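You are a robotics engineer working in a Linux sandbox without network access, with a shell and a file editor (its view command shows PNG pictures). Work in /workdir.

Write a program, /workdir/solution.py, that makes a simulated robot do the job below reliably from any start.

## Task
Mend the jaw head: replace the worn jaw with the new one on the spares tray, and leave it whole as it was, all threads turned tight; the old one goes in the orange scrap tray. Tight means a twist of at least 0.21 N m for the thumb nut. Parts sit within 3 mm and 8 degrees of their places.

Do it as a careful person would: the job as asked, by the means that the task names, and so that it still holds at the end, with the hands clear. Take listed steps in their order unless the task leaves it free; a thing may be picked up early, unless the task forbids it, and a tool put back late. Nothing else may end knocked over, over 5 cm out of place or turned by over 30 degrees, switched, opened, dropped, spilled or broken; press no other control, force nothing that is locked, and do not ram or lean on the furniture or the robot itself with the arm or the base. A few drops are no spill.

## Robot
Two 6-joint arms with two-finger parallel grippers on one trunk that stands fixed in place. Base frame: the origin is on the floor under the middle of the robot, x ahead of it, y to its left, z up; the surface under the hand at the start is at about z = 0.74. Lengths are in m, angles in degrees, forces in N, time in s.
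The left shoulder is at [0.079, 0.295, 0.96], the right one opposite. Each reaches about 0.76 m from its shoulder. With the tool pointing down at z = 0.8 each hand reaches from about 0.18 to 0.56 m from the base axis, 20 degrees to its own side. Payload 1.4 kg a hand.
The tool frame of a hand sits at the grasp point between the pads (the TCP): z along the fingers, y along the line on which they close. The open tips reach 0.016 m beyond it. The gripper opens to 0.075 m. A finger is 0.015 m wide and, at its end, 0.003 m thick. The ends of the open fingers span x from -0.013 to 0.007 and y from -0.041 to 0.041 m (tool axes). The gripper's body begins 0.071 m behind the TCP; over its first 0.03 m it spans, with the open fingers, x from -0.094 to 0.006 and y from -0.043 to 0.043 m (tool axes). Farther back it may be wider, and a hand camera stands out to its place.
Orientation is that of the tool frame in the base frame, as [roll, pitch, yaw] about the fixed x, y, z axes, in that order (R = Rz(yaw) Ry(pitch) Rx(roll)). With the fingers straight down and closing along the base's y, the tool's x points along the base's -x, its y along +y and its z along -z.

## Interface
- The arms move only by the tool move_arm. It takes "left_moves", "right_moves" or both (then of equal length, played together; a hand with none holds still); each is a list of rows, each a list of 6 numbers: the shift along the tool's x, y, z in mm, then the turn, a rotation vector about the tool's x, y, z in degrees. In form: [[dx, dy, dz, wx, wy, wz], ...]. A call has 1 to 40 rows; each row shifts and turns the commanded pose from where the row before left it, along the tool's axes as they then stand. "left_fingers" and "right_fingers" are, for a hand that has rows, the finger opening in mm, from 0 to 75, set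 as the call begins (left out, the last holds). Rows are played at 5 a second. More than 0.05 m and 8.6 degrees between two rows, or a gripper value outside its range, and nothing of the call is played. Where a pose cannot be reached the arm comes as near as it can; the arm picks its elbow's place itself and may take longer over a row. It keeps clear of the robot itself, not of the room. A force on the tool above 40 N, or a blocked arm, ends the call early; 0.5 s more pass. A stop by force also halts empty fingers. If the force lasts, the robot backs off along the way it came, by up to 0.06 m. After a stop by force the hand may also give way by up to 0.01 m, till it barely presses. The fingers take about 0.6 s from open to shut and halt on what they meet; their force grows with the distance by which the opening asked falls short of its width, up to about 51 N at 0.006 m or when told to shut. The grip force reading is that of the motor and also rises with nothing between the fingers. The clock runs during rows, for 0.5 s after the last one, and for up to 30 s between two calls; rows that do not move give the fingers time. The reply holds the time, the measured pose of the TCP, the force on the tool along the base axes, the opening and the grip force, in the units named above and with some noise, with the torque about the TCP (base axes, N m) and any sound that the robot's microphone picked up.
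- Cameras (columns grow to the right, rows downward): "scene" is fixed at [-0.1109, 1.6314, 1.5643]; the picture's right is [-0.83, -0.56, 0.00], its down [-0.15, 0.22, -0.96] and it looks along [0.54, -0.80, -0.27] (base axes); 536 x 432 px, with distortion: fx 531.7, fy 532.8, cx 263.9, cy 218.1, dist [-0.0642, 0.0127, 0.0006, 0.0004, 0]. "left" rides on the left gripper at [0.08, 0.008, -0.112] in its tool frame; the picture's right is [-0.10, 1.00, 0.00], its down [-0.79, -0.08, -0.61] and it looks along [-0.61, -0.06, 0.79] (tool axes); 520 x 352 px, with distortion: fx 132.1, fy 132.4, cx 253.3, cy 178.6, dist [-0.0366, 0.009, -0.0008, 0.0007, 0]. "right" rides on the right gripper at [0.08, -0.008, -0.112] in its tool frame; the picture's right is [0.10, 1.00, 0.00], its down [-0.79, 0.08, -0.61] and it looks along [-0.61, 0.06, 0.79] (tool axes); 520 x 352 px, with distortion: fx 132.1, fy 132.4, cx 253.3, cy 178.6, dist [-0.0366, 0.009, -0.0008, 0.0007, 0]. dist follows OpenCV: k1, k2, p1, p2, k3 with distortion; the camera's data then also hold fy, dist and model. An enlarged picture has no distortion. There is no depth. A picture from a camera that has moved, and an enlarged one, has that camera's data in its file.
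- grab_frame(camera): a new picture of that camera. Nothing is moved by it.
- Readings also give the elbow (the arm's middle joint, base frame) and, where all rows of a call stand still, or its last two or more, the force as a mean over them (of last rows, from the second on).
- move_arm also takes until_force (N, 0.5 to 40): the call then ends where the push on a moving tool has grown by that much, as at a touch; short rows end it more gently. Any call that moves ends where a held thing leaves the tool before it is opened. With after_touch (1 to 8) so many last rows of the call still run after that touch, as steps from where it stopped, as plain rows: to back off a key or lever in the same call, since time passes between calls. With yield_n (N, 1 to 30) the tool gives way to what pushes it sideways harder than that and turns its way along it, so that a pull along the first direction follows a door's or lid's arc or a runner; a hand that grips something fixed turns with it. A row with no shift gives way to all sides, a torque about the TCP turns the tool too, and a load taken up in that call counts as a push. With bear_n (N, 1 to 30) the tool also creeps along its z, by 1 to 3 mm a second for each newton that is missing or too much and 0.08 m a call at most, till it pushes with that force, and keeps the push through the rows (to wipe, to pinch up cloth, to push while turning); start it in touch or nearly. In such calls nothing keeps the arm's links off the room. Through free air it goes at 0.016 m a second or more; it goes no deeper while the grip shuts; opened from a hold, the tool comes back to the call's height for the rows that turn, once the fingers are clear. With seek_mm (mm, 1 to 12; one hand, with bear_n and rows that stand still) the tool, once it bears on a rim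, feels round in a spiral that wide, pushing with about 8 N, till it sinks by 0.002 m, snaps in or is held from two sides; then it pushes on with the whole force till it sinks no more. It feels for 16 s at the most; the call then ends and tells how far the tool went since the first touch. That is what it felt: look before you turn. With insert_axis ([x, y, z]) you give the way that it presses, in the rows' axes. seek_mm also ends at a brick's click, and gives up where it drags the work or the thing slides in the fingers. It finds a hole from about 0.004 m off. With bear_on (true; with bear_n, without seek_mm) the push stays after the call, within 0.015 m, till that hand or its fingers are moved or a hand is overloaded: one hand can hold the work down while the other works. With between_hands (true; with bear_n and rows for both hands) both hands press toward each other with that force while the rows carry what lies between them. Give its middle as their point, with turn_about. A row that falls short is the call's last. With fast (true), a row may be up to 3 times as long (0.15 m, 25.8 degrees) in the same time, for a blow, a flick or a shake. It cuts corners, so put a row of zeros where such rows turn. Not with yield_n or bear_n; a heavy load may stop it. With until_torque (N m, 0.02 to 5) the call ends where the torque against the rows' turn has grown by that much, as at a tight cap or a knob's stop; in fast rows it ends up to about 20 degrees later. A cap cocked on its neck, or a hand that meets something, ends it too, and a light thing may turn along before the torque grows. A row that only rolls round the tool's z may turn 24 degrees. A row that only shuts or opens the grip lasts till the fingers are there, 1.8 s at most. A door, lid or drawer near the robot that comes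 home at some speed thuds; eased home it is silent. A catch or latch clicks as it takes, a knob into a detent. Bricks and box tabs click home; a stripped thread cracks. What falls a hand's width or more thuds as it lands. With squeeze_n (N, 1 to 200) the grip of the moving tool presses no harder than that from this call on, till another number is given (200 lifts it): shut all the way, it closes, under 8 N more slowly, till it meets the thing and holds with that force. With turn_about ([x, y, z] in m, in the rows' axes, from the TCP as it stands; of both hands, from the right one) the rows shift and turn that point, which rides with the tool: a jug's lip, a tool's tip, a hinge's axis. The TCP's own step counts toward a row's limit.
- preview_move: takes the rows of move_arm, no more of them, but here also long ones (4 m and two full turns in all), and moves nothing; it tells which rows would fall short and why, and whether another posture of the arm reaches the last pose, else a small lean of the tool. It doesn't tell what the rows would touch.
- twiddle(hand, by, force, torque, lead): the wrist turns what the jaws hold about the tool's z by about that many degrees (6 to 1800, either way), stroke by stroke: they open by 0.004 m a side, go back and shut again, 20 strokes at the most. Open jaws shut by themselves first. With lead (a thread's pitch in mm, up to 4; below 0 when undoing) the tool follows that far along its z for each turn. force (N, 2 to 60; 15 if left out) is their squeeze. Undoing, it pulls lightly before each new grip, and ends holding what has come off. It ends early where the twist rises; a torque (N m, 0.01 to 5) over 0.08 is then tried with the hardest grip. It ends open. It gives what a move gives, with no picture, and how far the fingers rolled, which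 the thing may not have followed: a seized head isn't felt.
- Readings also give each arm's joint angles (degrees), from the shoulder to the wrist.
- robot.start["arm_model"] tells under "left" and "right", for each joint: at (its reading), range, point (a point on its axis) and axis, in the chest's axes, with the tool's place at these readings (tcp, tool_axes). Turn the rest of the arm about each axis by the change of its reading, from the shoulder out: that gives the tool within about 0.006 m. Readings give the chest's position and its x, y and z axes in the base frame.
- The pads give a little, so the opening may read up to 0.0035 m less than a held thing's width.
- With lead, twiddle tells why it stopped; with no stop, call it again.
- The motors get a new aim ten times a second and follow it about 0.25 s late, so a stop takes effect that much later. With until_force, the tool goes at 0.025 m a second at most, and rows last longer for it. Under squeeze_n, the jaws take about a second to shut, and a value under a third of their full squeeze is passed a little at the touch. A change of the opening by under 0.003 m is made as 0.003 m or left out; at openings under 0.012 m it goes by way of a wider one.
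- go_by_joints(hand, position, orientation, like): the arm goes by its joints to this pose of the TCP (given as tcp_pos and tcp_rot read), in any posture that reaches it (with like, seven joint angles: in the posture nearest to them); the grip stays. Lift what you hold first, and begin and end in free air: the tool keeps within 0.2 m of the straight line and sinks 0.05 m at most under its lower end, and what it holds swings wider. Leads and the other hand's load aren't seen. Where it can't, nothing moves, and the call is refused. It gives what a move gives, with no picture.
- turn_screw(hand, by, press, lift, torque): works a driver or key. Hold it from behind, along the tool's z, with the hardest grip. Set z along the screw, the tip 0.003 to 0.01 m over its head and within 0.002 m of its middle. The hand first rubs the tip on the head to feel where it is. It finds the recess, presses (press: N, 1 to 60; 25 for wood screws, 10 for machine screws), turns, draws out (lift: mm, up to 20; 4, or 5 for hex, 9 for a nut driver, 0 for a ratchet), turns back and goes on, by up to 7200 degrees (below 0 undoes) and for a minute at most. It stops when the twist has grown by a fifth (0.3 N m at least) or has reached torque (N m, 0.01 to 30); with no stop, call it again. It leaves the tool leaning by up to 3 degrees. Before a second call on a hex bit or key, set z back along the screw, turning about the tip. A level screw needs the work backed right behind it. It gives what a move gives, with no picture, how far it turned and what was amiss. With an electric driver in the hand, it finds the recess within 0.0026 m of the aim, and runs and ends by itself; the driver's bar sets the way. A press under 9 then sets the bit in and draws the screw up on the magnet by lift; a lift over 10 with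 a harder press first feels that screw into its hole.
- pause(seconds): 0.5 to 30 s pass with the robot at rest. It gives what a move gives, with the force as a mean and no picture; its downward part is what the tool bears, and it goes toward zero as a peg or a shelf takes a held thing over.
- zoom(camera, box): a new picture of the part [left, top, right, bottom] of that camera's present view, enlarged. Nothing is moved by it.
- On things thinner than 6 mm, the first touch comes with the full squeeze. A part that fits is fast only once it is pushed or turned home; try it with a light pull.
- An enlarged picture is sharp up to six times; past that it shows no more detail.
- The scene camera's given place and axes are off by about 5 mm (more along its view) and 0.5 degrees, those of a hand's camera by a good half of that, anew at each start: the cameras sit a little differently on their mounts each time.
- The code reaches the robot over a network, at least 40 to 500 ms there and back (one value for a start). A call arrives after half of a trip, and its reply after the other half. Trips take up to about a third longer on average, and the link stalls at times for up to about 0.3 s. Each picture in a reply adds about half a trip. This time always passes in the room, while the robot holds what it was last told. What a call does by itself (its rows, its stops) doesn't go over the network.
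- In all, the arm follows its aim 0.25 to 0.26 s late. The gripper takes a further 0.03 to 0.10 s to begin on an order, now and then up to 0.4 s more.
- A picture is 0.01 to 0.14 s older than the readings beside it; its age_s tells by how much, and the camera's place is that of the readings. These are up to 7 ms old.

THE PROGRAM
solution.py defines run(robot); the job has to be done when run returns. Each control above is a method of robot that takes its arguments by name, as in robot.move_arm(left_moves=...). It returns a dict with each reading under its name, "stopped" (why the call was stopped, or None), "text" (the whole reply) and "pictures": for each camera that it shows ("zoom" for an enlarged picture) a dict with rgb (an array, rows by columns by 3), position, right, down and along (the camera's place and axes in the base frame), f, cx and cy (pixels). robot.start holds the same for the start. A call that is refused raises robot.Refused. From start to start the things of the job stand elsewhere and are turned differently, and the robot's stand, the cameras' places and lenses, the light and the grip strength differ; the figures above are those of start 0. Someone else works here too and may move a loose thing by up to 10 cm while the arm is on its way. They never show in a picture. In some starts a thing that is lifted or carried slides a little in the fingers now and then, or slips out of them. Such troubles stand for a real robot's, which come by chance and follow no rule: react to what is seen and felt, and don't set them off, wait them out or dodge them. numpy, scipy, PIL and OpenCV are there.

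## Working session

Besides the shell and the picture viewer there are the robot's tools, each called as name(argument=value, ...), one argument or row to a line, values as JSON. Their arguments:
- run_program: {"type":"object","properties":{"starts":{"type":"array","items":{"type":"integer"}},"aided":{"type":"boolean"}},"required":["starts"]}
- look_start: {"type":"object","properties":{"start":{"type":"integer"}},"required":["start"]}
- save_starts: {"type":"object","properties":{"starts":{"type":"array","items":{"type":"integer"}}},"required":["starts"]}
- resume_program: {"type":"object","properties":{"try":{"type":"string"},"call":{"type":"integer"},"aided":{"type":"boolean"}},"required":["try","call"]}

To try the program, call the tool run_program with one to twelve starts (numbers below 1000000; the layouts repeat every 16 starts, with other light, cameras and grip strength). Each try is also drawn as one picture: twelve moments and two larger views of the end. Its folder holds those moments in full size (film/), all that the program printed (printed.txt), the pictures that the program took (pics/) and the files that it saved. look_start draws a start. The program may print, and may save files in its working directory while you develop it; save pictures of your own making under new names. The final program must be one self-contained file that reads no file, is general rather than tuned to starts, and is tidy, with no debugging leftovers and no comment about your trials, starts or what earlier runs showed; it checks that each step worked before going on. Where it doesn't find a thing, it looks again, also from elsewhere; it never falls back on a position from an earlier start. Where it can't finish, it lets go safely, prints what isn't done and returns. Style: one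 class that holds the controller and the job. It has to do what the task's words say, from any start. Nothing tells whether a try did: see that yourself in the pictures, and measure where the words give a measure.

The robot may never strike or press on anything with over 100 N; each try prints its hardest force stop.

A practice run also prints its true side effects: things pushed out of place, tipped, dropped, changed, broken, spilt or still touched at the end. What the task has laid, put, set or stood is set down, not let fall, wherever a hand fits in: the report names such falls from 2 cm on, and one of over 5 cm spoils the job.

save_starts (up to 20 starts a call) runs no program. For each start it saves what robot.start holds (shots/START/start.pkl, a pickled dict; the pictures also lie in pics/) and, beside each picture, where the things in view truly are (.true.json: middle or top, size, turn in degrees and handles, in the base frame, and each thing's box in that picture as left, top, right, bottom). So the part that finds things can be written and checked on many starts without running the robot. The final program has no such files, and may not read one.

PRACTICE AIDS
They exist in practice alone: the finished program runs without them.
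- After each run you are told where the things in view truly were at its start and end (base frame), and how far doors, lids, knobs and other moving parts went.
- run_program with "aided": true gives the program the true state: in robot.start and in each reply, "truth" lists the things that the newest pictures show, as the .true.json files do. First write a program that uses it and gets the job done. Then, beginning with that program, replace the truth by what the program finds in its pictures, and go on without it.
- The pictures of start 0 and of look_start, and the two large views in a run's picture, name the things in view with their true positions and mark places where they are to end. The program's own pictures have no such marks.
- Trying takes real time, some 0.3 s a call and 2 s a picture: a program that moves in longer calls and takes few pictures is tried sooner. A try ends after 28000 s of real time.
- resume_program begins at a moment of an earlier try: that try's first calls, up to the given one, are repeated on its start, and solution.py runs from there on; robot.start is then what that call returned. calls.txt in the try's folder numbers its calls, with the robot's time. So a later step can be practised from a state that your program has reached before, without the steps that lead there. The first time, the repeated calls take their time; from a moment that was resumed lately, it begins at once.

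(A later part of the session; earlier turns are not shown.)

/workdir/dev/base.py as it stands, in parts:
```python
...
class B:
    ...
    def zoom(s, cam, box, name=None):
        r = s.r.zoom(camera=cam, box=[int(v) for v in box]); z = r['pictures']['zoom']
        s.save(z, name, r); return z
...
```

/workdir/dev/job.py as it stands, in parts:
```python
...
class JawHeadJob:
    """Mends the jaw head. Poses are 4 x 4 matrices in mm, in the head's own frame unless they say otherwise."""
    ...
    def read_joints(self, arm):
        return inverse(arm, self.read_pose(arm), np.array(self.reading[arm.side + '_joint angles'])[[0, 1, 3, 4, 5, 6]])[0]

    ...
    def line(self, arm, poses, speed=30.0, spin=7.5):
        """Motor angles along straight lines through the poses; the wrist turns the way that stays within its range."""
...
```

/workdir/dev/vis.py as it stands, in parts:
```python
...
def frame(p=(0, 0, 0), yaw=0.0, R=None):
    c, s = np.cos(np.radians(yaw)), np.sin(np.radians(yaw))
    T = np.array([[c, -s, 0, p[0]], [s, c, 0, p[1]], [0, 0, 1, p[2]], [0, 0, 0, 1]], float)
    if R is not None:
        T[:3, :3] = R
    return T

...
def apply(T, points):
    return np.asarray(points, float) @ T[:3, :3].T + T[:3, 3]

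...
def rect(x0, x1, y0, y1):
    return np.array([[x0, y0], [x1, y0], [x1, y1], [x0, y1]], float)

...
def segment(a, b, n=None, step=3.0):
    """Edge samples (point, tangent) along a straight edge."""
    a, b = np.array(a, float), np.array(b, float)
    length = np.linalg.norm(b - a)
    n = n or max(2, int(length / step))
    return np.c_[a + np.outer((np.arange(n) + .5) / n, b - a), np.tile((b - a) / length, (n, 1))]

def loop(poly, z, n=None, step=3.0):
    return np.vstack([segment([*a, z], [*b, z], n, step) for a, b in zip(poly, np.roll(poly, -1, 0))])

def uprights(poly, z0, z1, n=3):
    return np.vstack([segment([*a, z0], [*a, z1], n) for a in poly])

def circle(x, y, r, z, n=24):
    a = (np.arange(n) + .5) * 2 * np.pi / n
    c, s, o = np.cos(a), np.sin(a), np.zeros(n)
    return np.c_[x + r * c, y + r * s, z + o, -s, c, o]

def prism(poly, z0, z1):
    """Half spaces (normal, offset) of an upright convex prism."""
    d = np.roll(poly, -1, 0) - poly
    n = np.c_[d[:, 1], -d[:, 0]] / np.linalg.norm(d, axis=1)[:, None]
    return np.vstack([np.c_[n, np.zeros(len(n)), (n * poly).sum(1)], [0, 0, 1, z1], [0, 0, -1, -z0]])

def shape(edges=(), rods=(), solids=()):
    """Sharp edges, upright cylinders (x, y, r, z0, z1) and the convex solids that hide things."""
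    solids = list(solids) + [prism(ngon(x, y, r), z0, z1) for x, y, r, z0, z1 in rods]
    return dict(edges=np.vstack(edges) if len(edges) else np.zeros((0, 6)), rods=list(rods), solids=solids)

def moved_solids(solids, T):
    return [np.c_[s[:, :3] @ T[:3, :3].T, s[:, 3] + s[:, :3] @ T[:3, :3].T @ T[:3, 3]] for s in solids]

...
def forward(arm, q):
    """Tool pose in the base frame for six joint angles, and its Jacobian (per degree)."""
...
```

View /tmp/s.png

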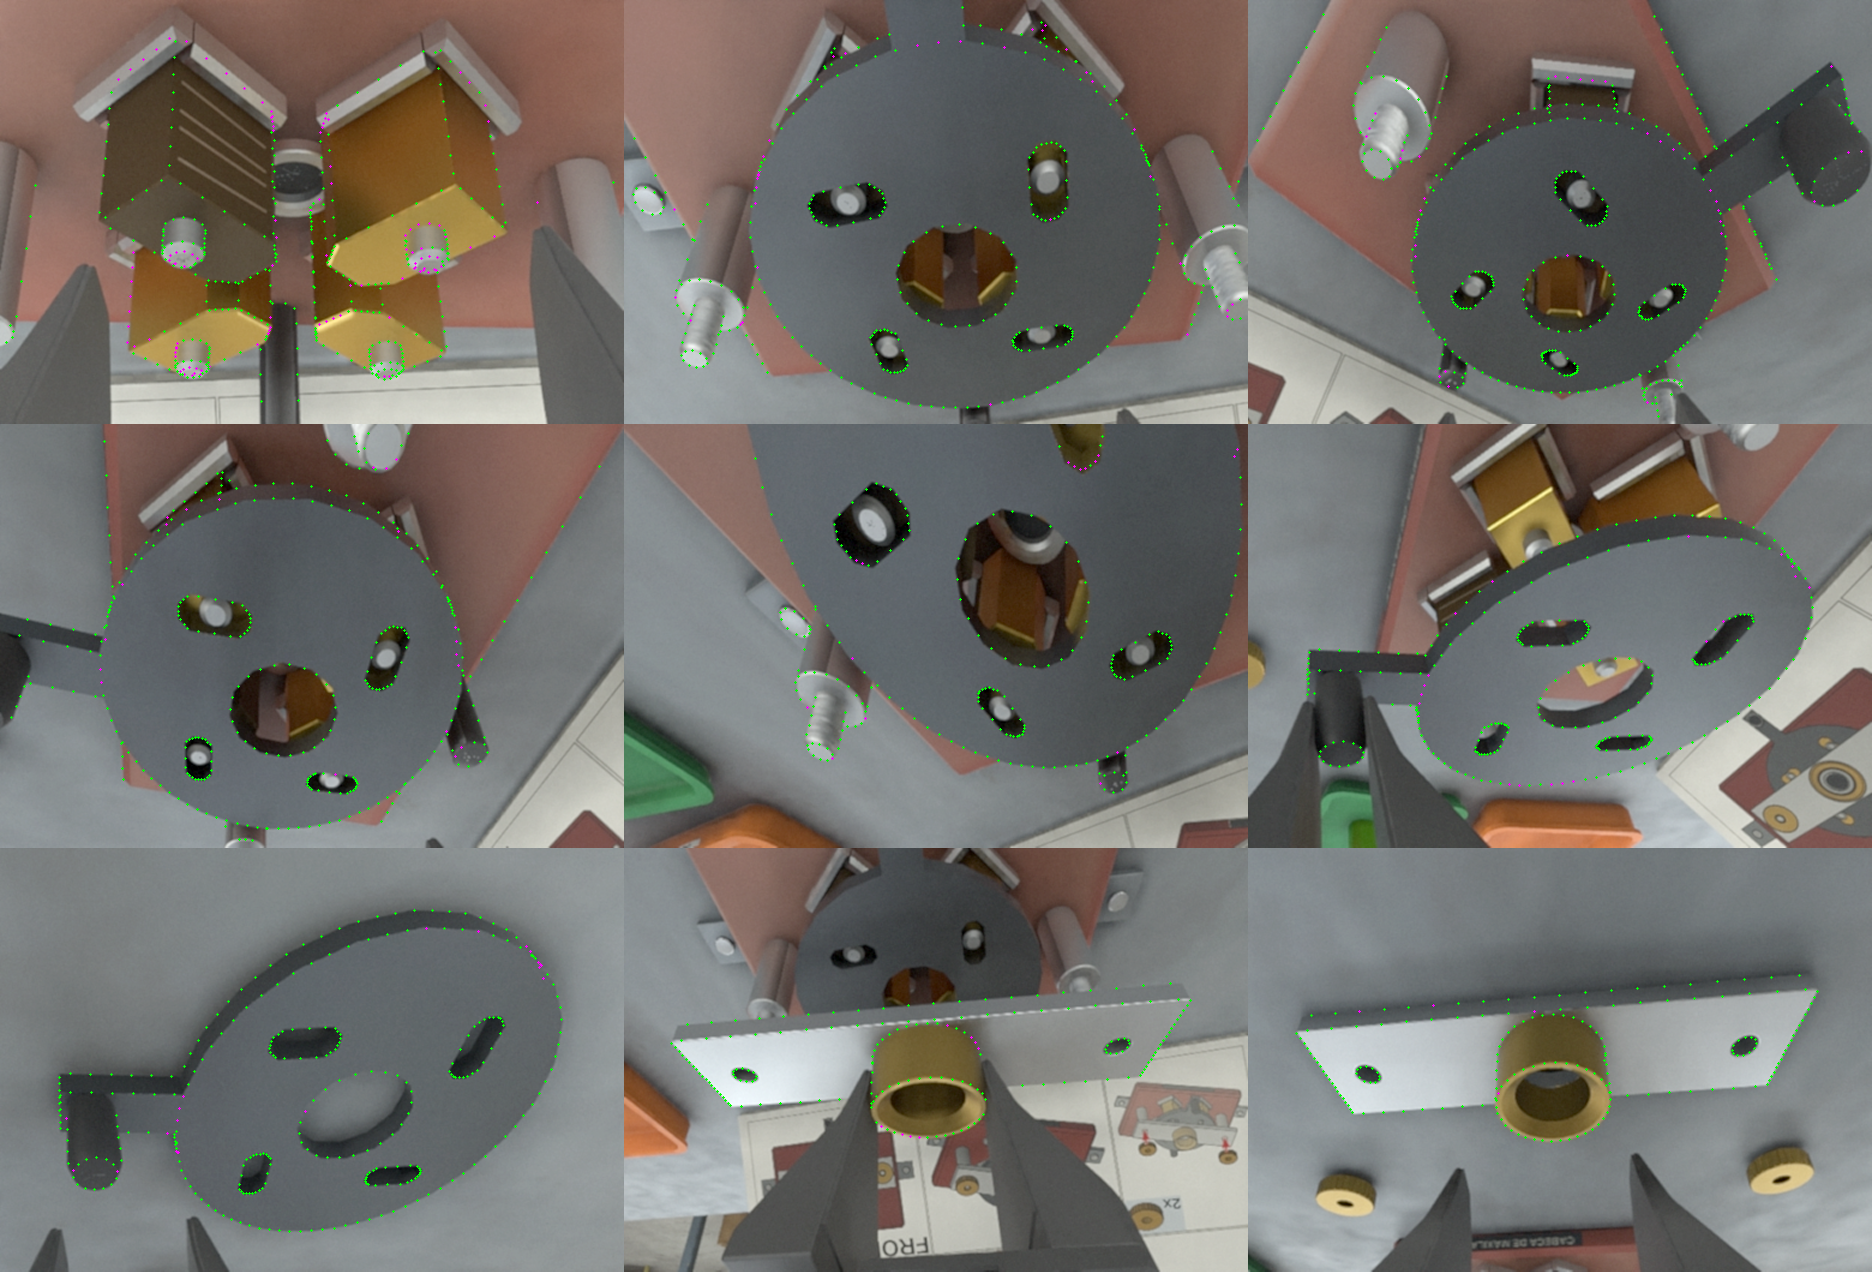

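```bash
cd /workdir
cat > dev/parts.py <<'E'
from vis import *

# ---------------------------------------------------------------- the parts (mm, each standing on z = 0)

STUDS = (-70.0, 70.0)
POCKETS = (45.0, 135.0, -135.0, -45.0)
PITCH = 1.25


def hull(points):
    faces = np.unique(ConvexHull(points).equations.round(5), axis=0)
    return np.c_[faces[:, :3], -faces[:, 3]]


def octagon(x, y, corner):
    half = np.array([[corner - x, -y], [x - corner, -y], [x, corner - y], [x, y - corner]], float)
    return np.vstack([half, -half])


def jaw_seat(angle):
    return frame([0, 0, 20], angle) @ frame([30, 0, 0])


def base_shape():
    plate = rect(-58, 78, -92, 92)
    edges = [loop(plate, 16.1, step=5), loop(plate, 4.3, step=5), circle(66.5, 0, 5.3, 64.4, 8)]
    rods = [(66.5, 0, 5.5, 20, 64)]
    for y in STUDS:
        side = np.sign(y)
        edges += [circle(0, y, 9, 20, 16), circle(0, y, 9, 65, 20), circle(0, y, 3.1, 85.3, 10), circle(0, side * 104, 4.7, 7.8, 10),
                  loop(rect(-12, 12, *sorted([side * 92, side * 114])), 4, 4)]
        rods += [(0, y, 9, 20, 65), (0, y, 3.9, 65, 83.5)]
    walls = [prism(rect(*r), 0, 6.5) for r in ((-10, 18, 10.6, 14.6), (-10, 18, -14.6, -10.6), (17.6, 21.6, -15, 15))]
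    return shape(edges, rods, [prism(plate, 0, 17)] + [s for a in POCKETS for s in moved_solids(walls, jaw_seat(a))])


def nut_shape():
    return shape([circle(0, 0, 15, 4.5, 32), circle(0, 0, 15, 13.7, 32), circle(0, 0, 4.1, 14, 12)], [(0, 0, 15, 4.3, 14)])


def bridge_shape():
    plate = rect(-21.2, 21.2, -86, 86)
    edges = [loop(plate, 0.6, step=4), loop(plate, 7.9, step=4), circle(0, 0, 19.8, 29.8, 36), circle(0, 0, 20, 8, 36)]
    return shape(edges + [circle(0, y, 4.2, 8, 12) for y in STUDS], [(0, 0, 20, 8, 30)], [prism(plate, 0, 8)])


def ring_shape():
    tab, slot = rect(-88, -53, -7, 7), np.c_[octagon(9.1, 4.35, 2.7), np.zeros(8)]
    edges = [circle(0, 0, 53.7, 0, 80), circle(0, 0, 53.7, 8, 80), circle(0, 0, 16.3, 8, 24), circle(-79, 0, 6, 32, 14)]
    edges += [loop(apply(frame(yaw=a) @ frame([-24.1, 24.1, 0], 4.8), slot)[:, :2], 8) for a in (0, 90, 180, 270)]
    for z in (0, 8):
        edges += [segment([*a, z], [*b, z]) for a, b in zip(tab[[2, 3, 0]], tab[[3, 0, 1]])]
    return shape(edges, [(0, 0, 53.7, 0, 8), (-79, 0, 7, 8, 30)], [prism(tab, 0, 8)])


def jaw_shape():
    body = np.array([[-17, -5.4], [-11.1, -10], [17, -10], [17, 10], [-11.1, 10], [-17, 5.4]], float)
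    edges = [loop(body, 0), loop(body, 36), uprights(body, 0, 36, 10), circle(4, 0, 4, 36, 12), circle(4, 0, 4, 41.7, 12)]
    return shape(edges, [(4, 0, 4, 36, 41.7)], [prism(body, 0, 36)])


def finger_shape(gap):
    """The outlines of both fingers in the tool's frame, as the hand's camera sees them."""
    far = [(-10.7, 0, 8), (-17.9, 0.07, 0), (-31.4, 1.0, -15), (-49.2, 2.16, -35)]
    outer = [(6.57, 2.59, 15), (6.55, 3.96, 8), (6.47, 5.39, 0), (6.75, 7.54, -12.84), (6.74, 16.84, -35), (6.98, 24.9, -55)]
    tip = [(5.6, 0.5, 16), (5.6, 2, 16)]
    lines = [(np.array(line) + [0, gap / 2, 0]) * [1, side, 1] for line in (far, outer, tip) for side in (1, -1)]
    return shape([segment(a, b, 6) for line in lines for a, b in zip(line, line[1:])])


def gripper_solids(gap):
    """What the gripper hides, a little enlarged, in the tool's frame."""
    tip = [(8, -1, 17), (8, 4, 17), (-3, -1, 17), (-3, 4, 17), (8, -1, -14), (8, 9, -14), (-31, -1, -14), (-31, 5, -14)]
    root = [(8, -1, -12), (8, 9, -12), (-29, -1, -12), (-29, 5, -12), (8, 0, -71), (8, 33, -71), (-75, 1, -71), (-75, 25, -71)]
    fingers = [hull((np.array(p) + [0, gap / 2, 0]) * [1, side, 1]) for p in (tip, root) for side in (1, -1)]
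    return fingers + [prism(rect(-94, 9, -65, 65), -220, -62)]


BASE = base_shape()

# pad: where the fingers take it; yaws: from which sides; width: between the fingers; weight (N) and its middle;
# entry: how far it slides down to its seat.
KINDS = dict(
    nut=dict(shape=nut_shape(), pad=(0, 0, 9), yaws=(0,), width=30, weight=0.7, middle=(0, 0, 8), entry=12.3),
    bridge=dict(shape=bridge_shape(), pad=(0, 0, 19), yaws=(0,), width=40, weight=2.4, middle=(0, 0, 9), entry=20.3),
    ring=dict(shape=ring_shape(), pad=(-79, 0, 21), yaws=(-80, 80), width=14, weight=1.9, middle=(-12, 0, 5), entry=7.0),
    jaw=dict(shape=jaw_shape(), pad=(1, 0, 23), yaws=(180, 0), width=20, weight=1.9, middle=(0, 0, 18), entry=8.0))
E
cat > /tmp/k.py <<'E'
import sys,base64,zlib; sys.path.insert(0,'/workdir/dev')
import parts; parts.SHAPES={k:v['shape'] for k,v in parts.KINDS.items()}
from tools import *
for f,w,mid in (('ck_thumb_nut_1_off',.7,(0,0,8)),('ck_thumb_nut_2_off',.7,(0,0,8)),('ck_bridge_off',2.4,(0,0,9)),('ck_ring_off',1.9,(-12,0,5)),('ck_nuts',0,(0,0,0)),('ck_end',0,(0,0,0))):
    n,d=pickle.loads(zlib.decompress(base64.b64decode(open(f'/workdir/runs/008_start8/{f}.txt').read().split()[1])))
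    j=JawHeadJob.__new__(JawHeadJob); j.__dict__.update(d); arm=j.worker
    q=j.read_joints(arm); T,J=forward(arm,q+arm.offsets); F=np.array([0,0,-w]); lever=T[:3,:3]@apply(arm.grip,mid)
    tau=(np.degrees(J[:3].T@F)+J[3:].T@np.cross(lever,F))/1000
    print(f,'dq',q-arm.q,'tau',tau,'pred',np.degrees(tau/np.array([80,80,80,10,10,10])),'fix',arm.fix)
E
python3 /tmp/k.py
```

```text
ck_thumb_nut_1_off dq [ 0.2   0.44 -0.62  0.56  0.08  0.27] tau [ 0.    0.36  0.22  0.04 -0.    0.  ] pred [ 0.    0.25  0.16  0.24 -0.    0.  ] fix [-0.46  0.15 -0.87  0.11  0.24 -0.06]
ck_thumb_nut_2_off dq [ 0.65 -0.23  1.18 -0.75 -0.04  0.79] tau [ 0.    0.32  0.19  0.01  0.   -0.  ] pred [ 0.    0.23  0.14  0.08  0.01 -0.  ] fix [ 0.27  0.51 -0.35 -0.39  0.01  0.08]
ck_bridge_off dq [ 0.58  0.78  0.93  0.31 -0.2   0.67] tau [ 0.    1.14  0.69  0.09 -0.02  0.  ] pred [ 0.    0.82  0.5   0.54 -0.1   0.01] fix [ 1.92 -0.55 -0.2   0.05  1.49 -0.1 ]
ck_ring_off dq [ 0.55  0.6   0.54  0.24 -0.39  0.76] tau [ 0.    0.89  0.61  0.15 -0.01  0.04] pred [ 0.    0.64  0.44  0.84 -0.07  0.23] fix [-0.03  0.39  1.79  0.14  0.23  0.53]
ck_nuts dq [ 0.82 -0.07  0.45 -0.27 -0.19  0.84] tau [0. 0. 0. 0. 0. 0.] pred [0. 0. 0. 0. 0. 0.] fix [ 0.27  0.51 -0.35 -0.39  0.01  0.08]
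ck_end dq [ 0.72  0.16  0.07 -0.25 -0.01  0.63] tau [0. 0. 0. 0. 0. 0.] pred [0. 0. 0. 0. 0. 0.] fix [0.3  1.13 0.78 0.01 0.44 0.02]
```

```bash
cd /workdir && sed -i "s/for f,w,mid in (/for f,w,mid in (('ck_survey',0,(0,0,0)),('ck_bridge',0,(0,0,0)),('ck_ring',0,(0,0,0)),/; s/lever=T\[:3,:3\]@apply(arm.grip,mid)/lever=np.zeros(3)/; s/,'tau',tau,'pred'.*/,'sag',arm.sag,'q',q)/" /tmp/k.py && python3 /tmp/k.py; awk '$2>400 && $2<460' runs/008_start8/calls.txt | tr '\n' ';'; awk '$1>385 && $1<472' runs/008_start8/log.txt | cut -c1-170 | sed 's/  */ /g'
```

```text
ck_survey dq [ 0.03  0.1  -0.31  0.22  0.03  0.07] sag [-0.14  0.1   0.19 -0.05  0.07 -0.05] q [20.48 28.27 86.92 51.42 92.04  0.19]
ck_bridge dq [ 0.92  0.39 -0.21 -0.    0.02  0.98] sag [-1.83 -5.18 -1.02 -0.31  0.16 -0.03] q [ 32.27   9.02 139.73  10.58 104.6   31.18]
ck_ring dq [ 0.75 -0.16  0.99 -0.81 -0.33  0.72] sag [-1.72 -6.02 -2.54 -0.37  0.14 -0.06] q [-18.41  22.18 118.84  42.56  71.83 -99.56]
ck_thumb_nut_1_off dq [ 0.2   0.44 -0.62  0.56  0.08  0.27] sag [-0.95 -1.57 -1.15  0.14  0.36  0.08] q [28.05 48.59 63.08 45.57 92.49  1.17]
ck_thumb_nut_2_off dq [ 0.65 -0.23  1.18 -0.75 -0.04  0.79] sag [-3.29 -5.14 -2.38 -0.13  0.18 -0.02] q [12.78 47.04 64.05 55.74 91.65  1.07]
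ck_bridge_off dq [ 0.58  0.78  0.93  0.31 -0.2   0.67] sag [ -8.33  -3.36 -11.48   0.29   1.95  -0.01] q [21.66 45.07 67.32 50.45 99.86 20.6 ]
ck_ring_off dq [ 0.55  0.6   0.54  0.24 -0.39  0.76] sag [-7.15 -3.22 -6.69  0.11  1.68  0.09] q [ 22.1   33.43  86.39  52.73  74.83 -55.83]
ck_nuts dq [ 0.82 -0.07  0.45 -0.27 -0.19  0.84] sag [-2.89 -5.49 -2.01 -0.24  0.2  -0.01] q [  5.25  29.32 112.05  31.22  91.34  -6.68]
ck_end dq [ 0.72  0.16  0.07 -0.25 -0.01  0.63] sag [-1.65 -5.26 -1.54 -0.28  0.02 -0.12] q [ 24.88  37.19  90.97  32.05 105.73  32.5 ]
157 401.1 s move_arm;158 402.2 s move_arm;159 403.5 s move_arm;160 409.4 s move_arm;161 411.9 s move_arm;162 418.2 s move_arm;163 419.3 s move_arm;164 420.7 s move_arm;165 426.6 s move_arm;166 433.5 s move_arm;167 439.9 s move_arm;168 441.0 s move_arm;169 442.3 s move_arm;170 448.2 s move_arm;171 450.7 s move_arm;172 457.1 s move_arm;173 458.2 s move_arm;174 459.5 s move_arm; 390.1 head left 0.88 305 [-0.43 0. 0.1 0.26 0. -0.24]
 390.1 pic d021_head
 390.1 measure thumb nut 2 0.9 71 [-0.08 0.14 0.29 0. -0. -0. ] at [-0.08 70.14 73.29 0. -0. -0. ]
 390.1 pic d022_thumb_nut_2
 394.7 shut tool [-0.05 71.28 92.69] lag [-0.13 0.53 0.38 -0.09 0.08 0.17] F [-0.7, 0.1, 0.4] T [-0.02, -0.36, -0.04] gap 29.5 39.7
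 401.1 turned tool [-2.08 67.74 93.78] lag [ -1.86 -1.54 -13.53 -0.25 0.95 -0.17] F [-1.1, 0.6, -5.1] T [-0.05, -0.11, -0.06] gap 29.1 39.3
 411.9 shut tool [-0.24 70.97 91.37] lag [-0.34 0.22 -1.55 0.09 -0.03 0.39] F [0.5, 0.3, -0.6] T [0.05, -0.01, 0.02] gap 29.5 37.0
 418.2 turned tool [-1.37 67.86 92.59] lag [ -1.15 -1.42 -15.34 -0.27 0.84 -0.49] F [1.3, -1.2, -2.5] T [-0.13, -0.07, -0.06] gap 29.5 37.4
 433.5 shut tool [-2.75 70.75 90.72] lag [-2.84 0. -2.82 -0.07 0.72 1.28] F [1.9, -0.4, 0.3] T [0.11, 0.37, 0.33] gap 34.7 39.1
 439.9 turned tool [-1.88 68.04 92.56] lag [ -1.66 -1.25 -15.98 -0.06 0.89 -0.16] F [0.2, -0.6, -0.4] T [-0.06, -0.08, -0.02] gap 28.8 38.3
 450.7 shut tool [-0.24 71.68 90.97] lag [-0.33 0.93 -3.18 0.18 -0.13 0.6 ] F [-0.1, 1.3, -0.1] T [-0.04, -0.06, -0.01] gap 29.5 37.7
 457.1 turned tool [-2.57 66.62 92.19] lag [ -2.34 -2.66 -16.96 -0.34 0.98 -0.27] F [-0.5, 0.2, -2.9] T [-0.12, -0.02, -0.05] gap 29.5 37.9
 470.2 head left 0.87 333 [-0.19 -1.34 0.13 -0.21 0.1 -0.14]
 470.2 pic d023_head
 470.2 measure thumb nut 2 0.9 71 [-0.22 0.01 0.24 0. -0. -0. ] at [-0.22 70.01 75.98 0. -0. -0. ]
 470.2 pic d024_thumb_nut_2
```

```bash
cd /workdir && cat > solution.py <<'E'
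def run(robot):
    print(robot.start['text'])
    print(list(robot.start))
    r = robot.zoom(camera='left', box=[160, 150, 360, 285])
    r = robot.pause(seconds=1)
    print(r['text'][:400])
E
```

```text
(no output)
```

resume_program(
  try="runs/008_start8",
  call=166,
)

```text
start 8: the program ran to its end; ended at 436 s after 2 calls; force stops 0; side effects: jawhead bridge is still touched; jawhead nut is still touched; picture: runs/009_start8/film.png
truly, at the start (base frame, m): jaw middle [0.504, 0.151, 0.781], turned 135.0 degrees; jaw middle [0.493, -0.149, 0.765], turned -10.0 degrees; cam ring middle [0.508, 0.13, 0.812], turned -90.0 degrees; funnel bridge middle [0.525, 0.13, 0.82], turned -90.0 degrees; thumb nut middle [0.525, 0.2, 0.82], turned -90.0 degrees; thumb nut middle [0.525, 0.06, 0.82], turned -90.0 degrees; worn jaw middle [0.504, 0.109, 0.781], turned -135.0 degrees; orange scrap tray top [0.64, -0.17, 0.744], turned -90.0 degrees; spares tray middle [0.497, -0.149, 0.748], turned -100.0 degrees
truly, at the end (base frame, m): jaw middle [0.546, 0.109, 0.781], turned -45.0 degrees; jaw middle [0.546, 0.151, 0.781], turned 45.0 degrees; jaw middle [0.504, 0.151, 0.781], turned 135.0 degrees; jaw middle [0.493, -0.149, 0.765], turned -10.0 degrees; cam ring middle [0.508, 0.13, 0.812], turned -90.0 degrees; funnel bridge middle [0.525, 0.13, 0.82], turned -91.0 degrees; thumb nut middle [0.525, 0.2, 0.821], turned -112.0 degrees; thumb nut middle [0.394, 0.042, 0.747], turned -102.0 degrees; worn jaw middle [0.504, 0.109, 0.781], turned -135.0 degrees; orange scrap tray top [0.64, -0.17, 0.744], turned -90.0 degrees; leaflet middle [0.76, 0.171, 0.873], turned -84.0 degrees; spares tray middle [0.497, -0.149, 0.748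], turned -100.0 degrees; scrap tray middle [0.64, -0.17, 0.755], turned -90.0 degrees
clock: 433.5
left_tcp_pos: [0.5226, 0.2018, 0.8298]
left_tcp_rot: [-177.7, 7.8, 84.6]
left_ft_force: [1.4, -0.8, -0.3]
left_mean force: [1.49, -0.77, -0.45]
left_ft_torque: [0.1, 0.36, 0.35]
left_finger_gap: 0.0347
left_finger_force: 38.6
left_joint angles: [14.3, 54.4, 0.0, 58.4, 68.3, 81.9, -81.3]
left_elbow: [0.2872, 0.2419, 1.1139]
right_tcp_pos: [0.2869, -0.3979, 0.9707]
right_tcp_rot: [-179.8, 19.8, 170.0]
right_ft_force: [0.2, 0.8, 0.3]
right_mean force: [-0.1, 0.05, -0.02]
right_ft_torque: [0.02, 0.0, -0.02]
right_finger_gap: 0.075
right_finger_force: 0.1
right_joint angles: [-24.0, -14.1, 0.0, 118.9, 55.9, 85.5, -13.2]
right_elbow: [0.0203, -0.2819, 1.2159]
left joints allow a turn about the tool's z of: [30.0, -210.0]
chest position: [-0.0001, 0.0001, 0.9599]
chest axes: [[1.0, 0.0, -0.0001], [0.0, 1.0, 0.0], [0.0001, 0.0, 1.0]]
head pan, tilt: [6.9, 57.2]
['stopped', 'text', 'clock', 'left_tcp_pos', 'left_tcp_rot', 'left_ft_force', 'left_mean force', 'left_ft_torque', 'left_finger_gap', 'left_finger_force', 'left_joint angles', 'left_elbow', 'right_tcp_pos', 'right_tcp_rot', 'right_ft_force', 'right_mean force', 'right_ft_torque', 'right_finger_gap', 'right_finger_force', 'right_joint angles', 'right_elbow', "left joints allow a turn about the tool's z of", 'chest position', 'chest axes', 'head pan, tilt', 'pictures', 'arm_model']
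clock: 435.6
left_tcp_pos: [0.5226, 0.2018, 0.8298]
left_tcp_rot: [-177.7, 7.8, 84.6]
left_ft_force: [1.2, -1.1, -0.5]
left_mean force: [1.78, -0.64, -0.27]
left_ft_torque: [0.06, 0.37, 0.32]
left_finger_gap: 0.0347
left_finger_force: 39.2
left_joint angles: [14.3, 54.4, 0.0, 58.4, 68.3, 81.9, -81.3]
left_elbow: [0.2872, 0.2419, 1.1139]
right_tcp_pos: [0.2869, -0.3979, 0.9707]
right_tcp_rot: [-179
```

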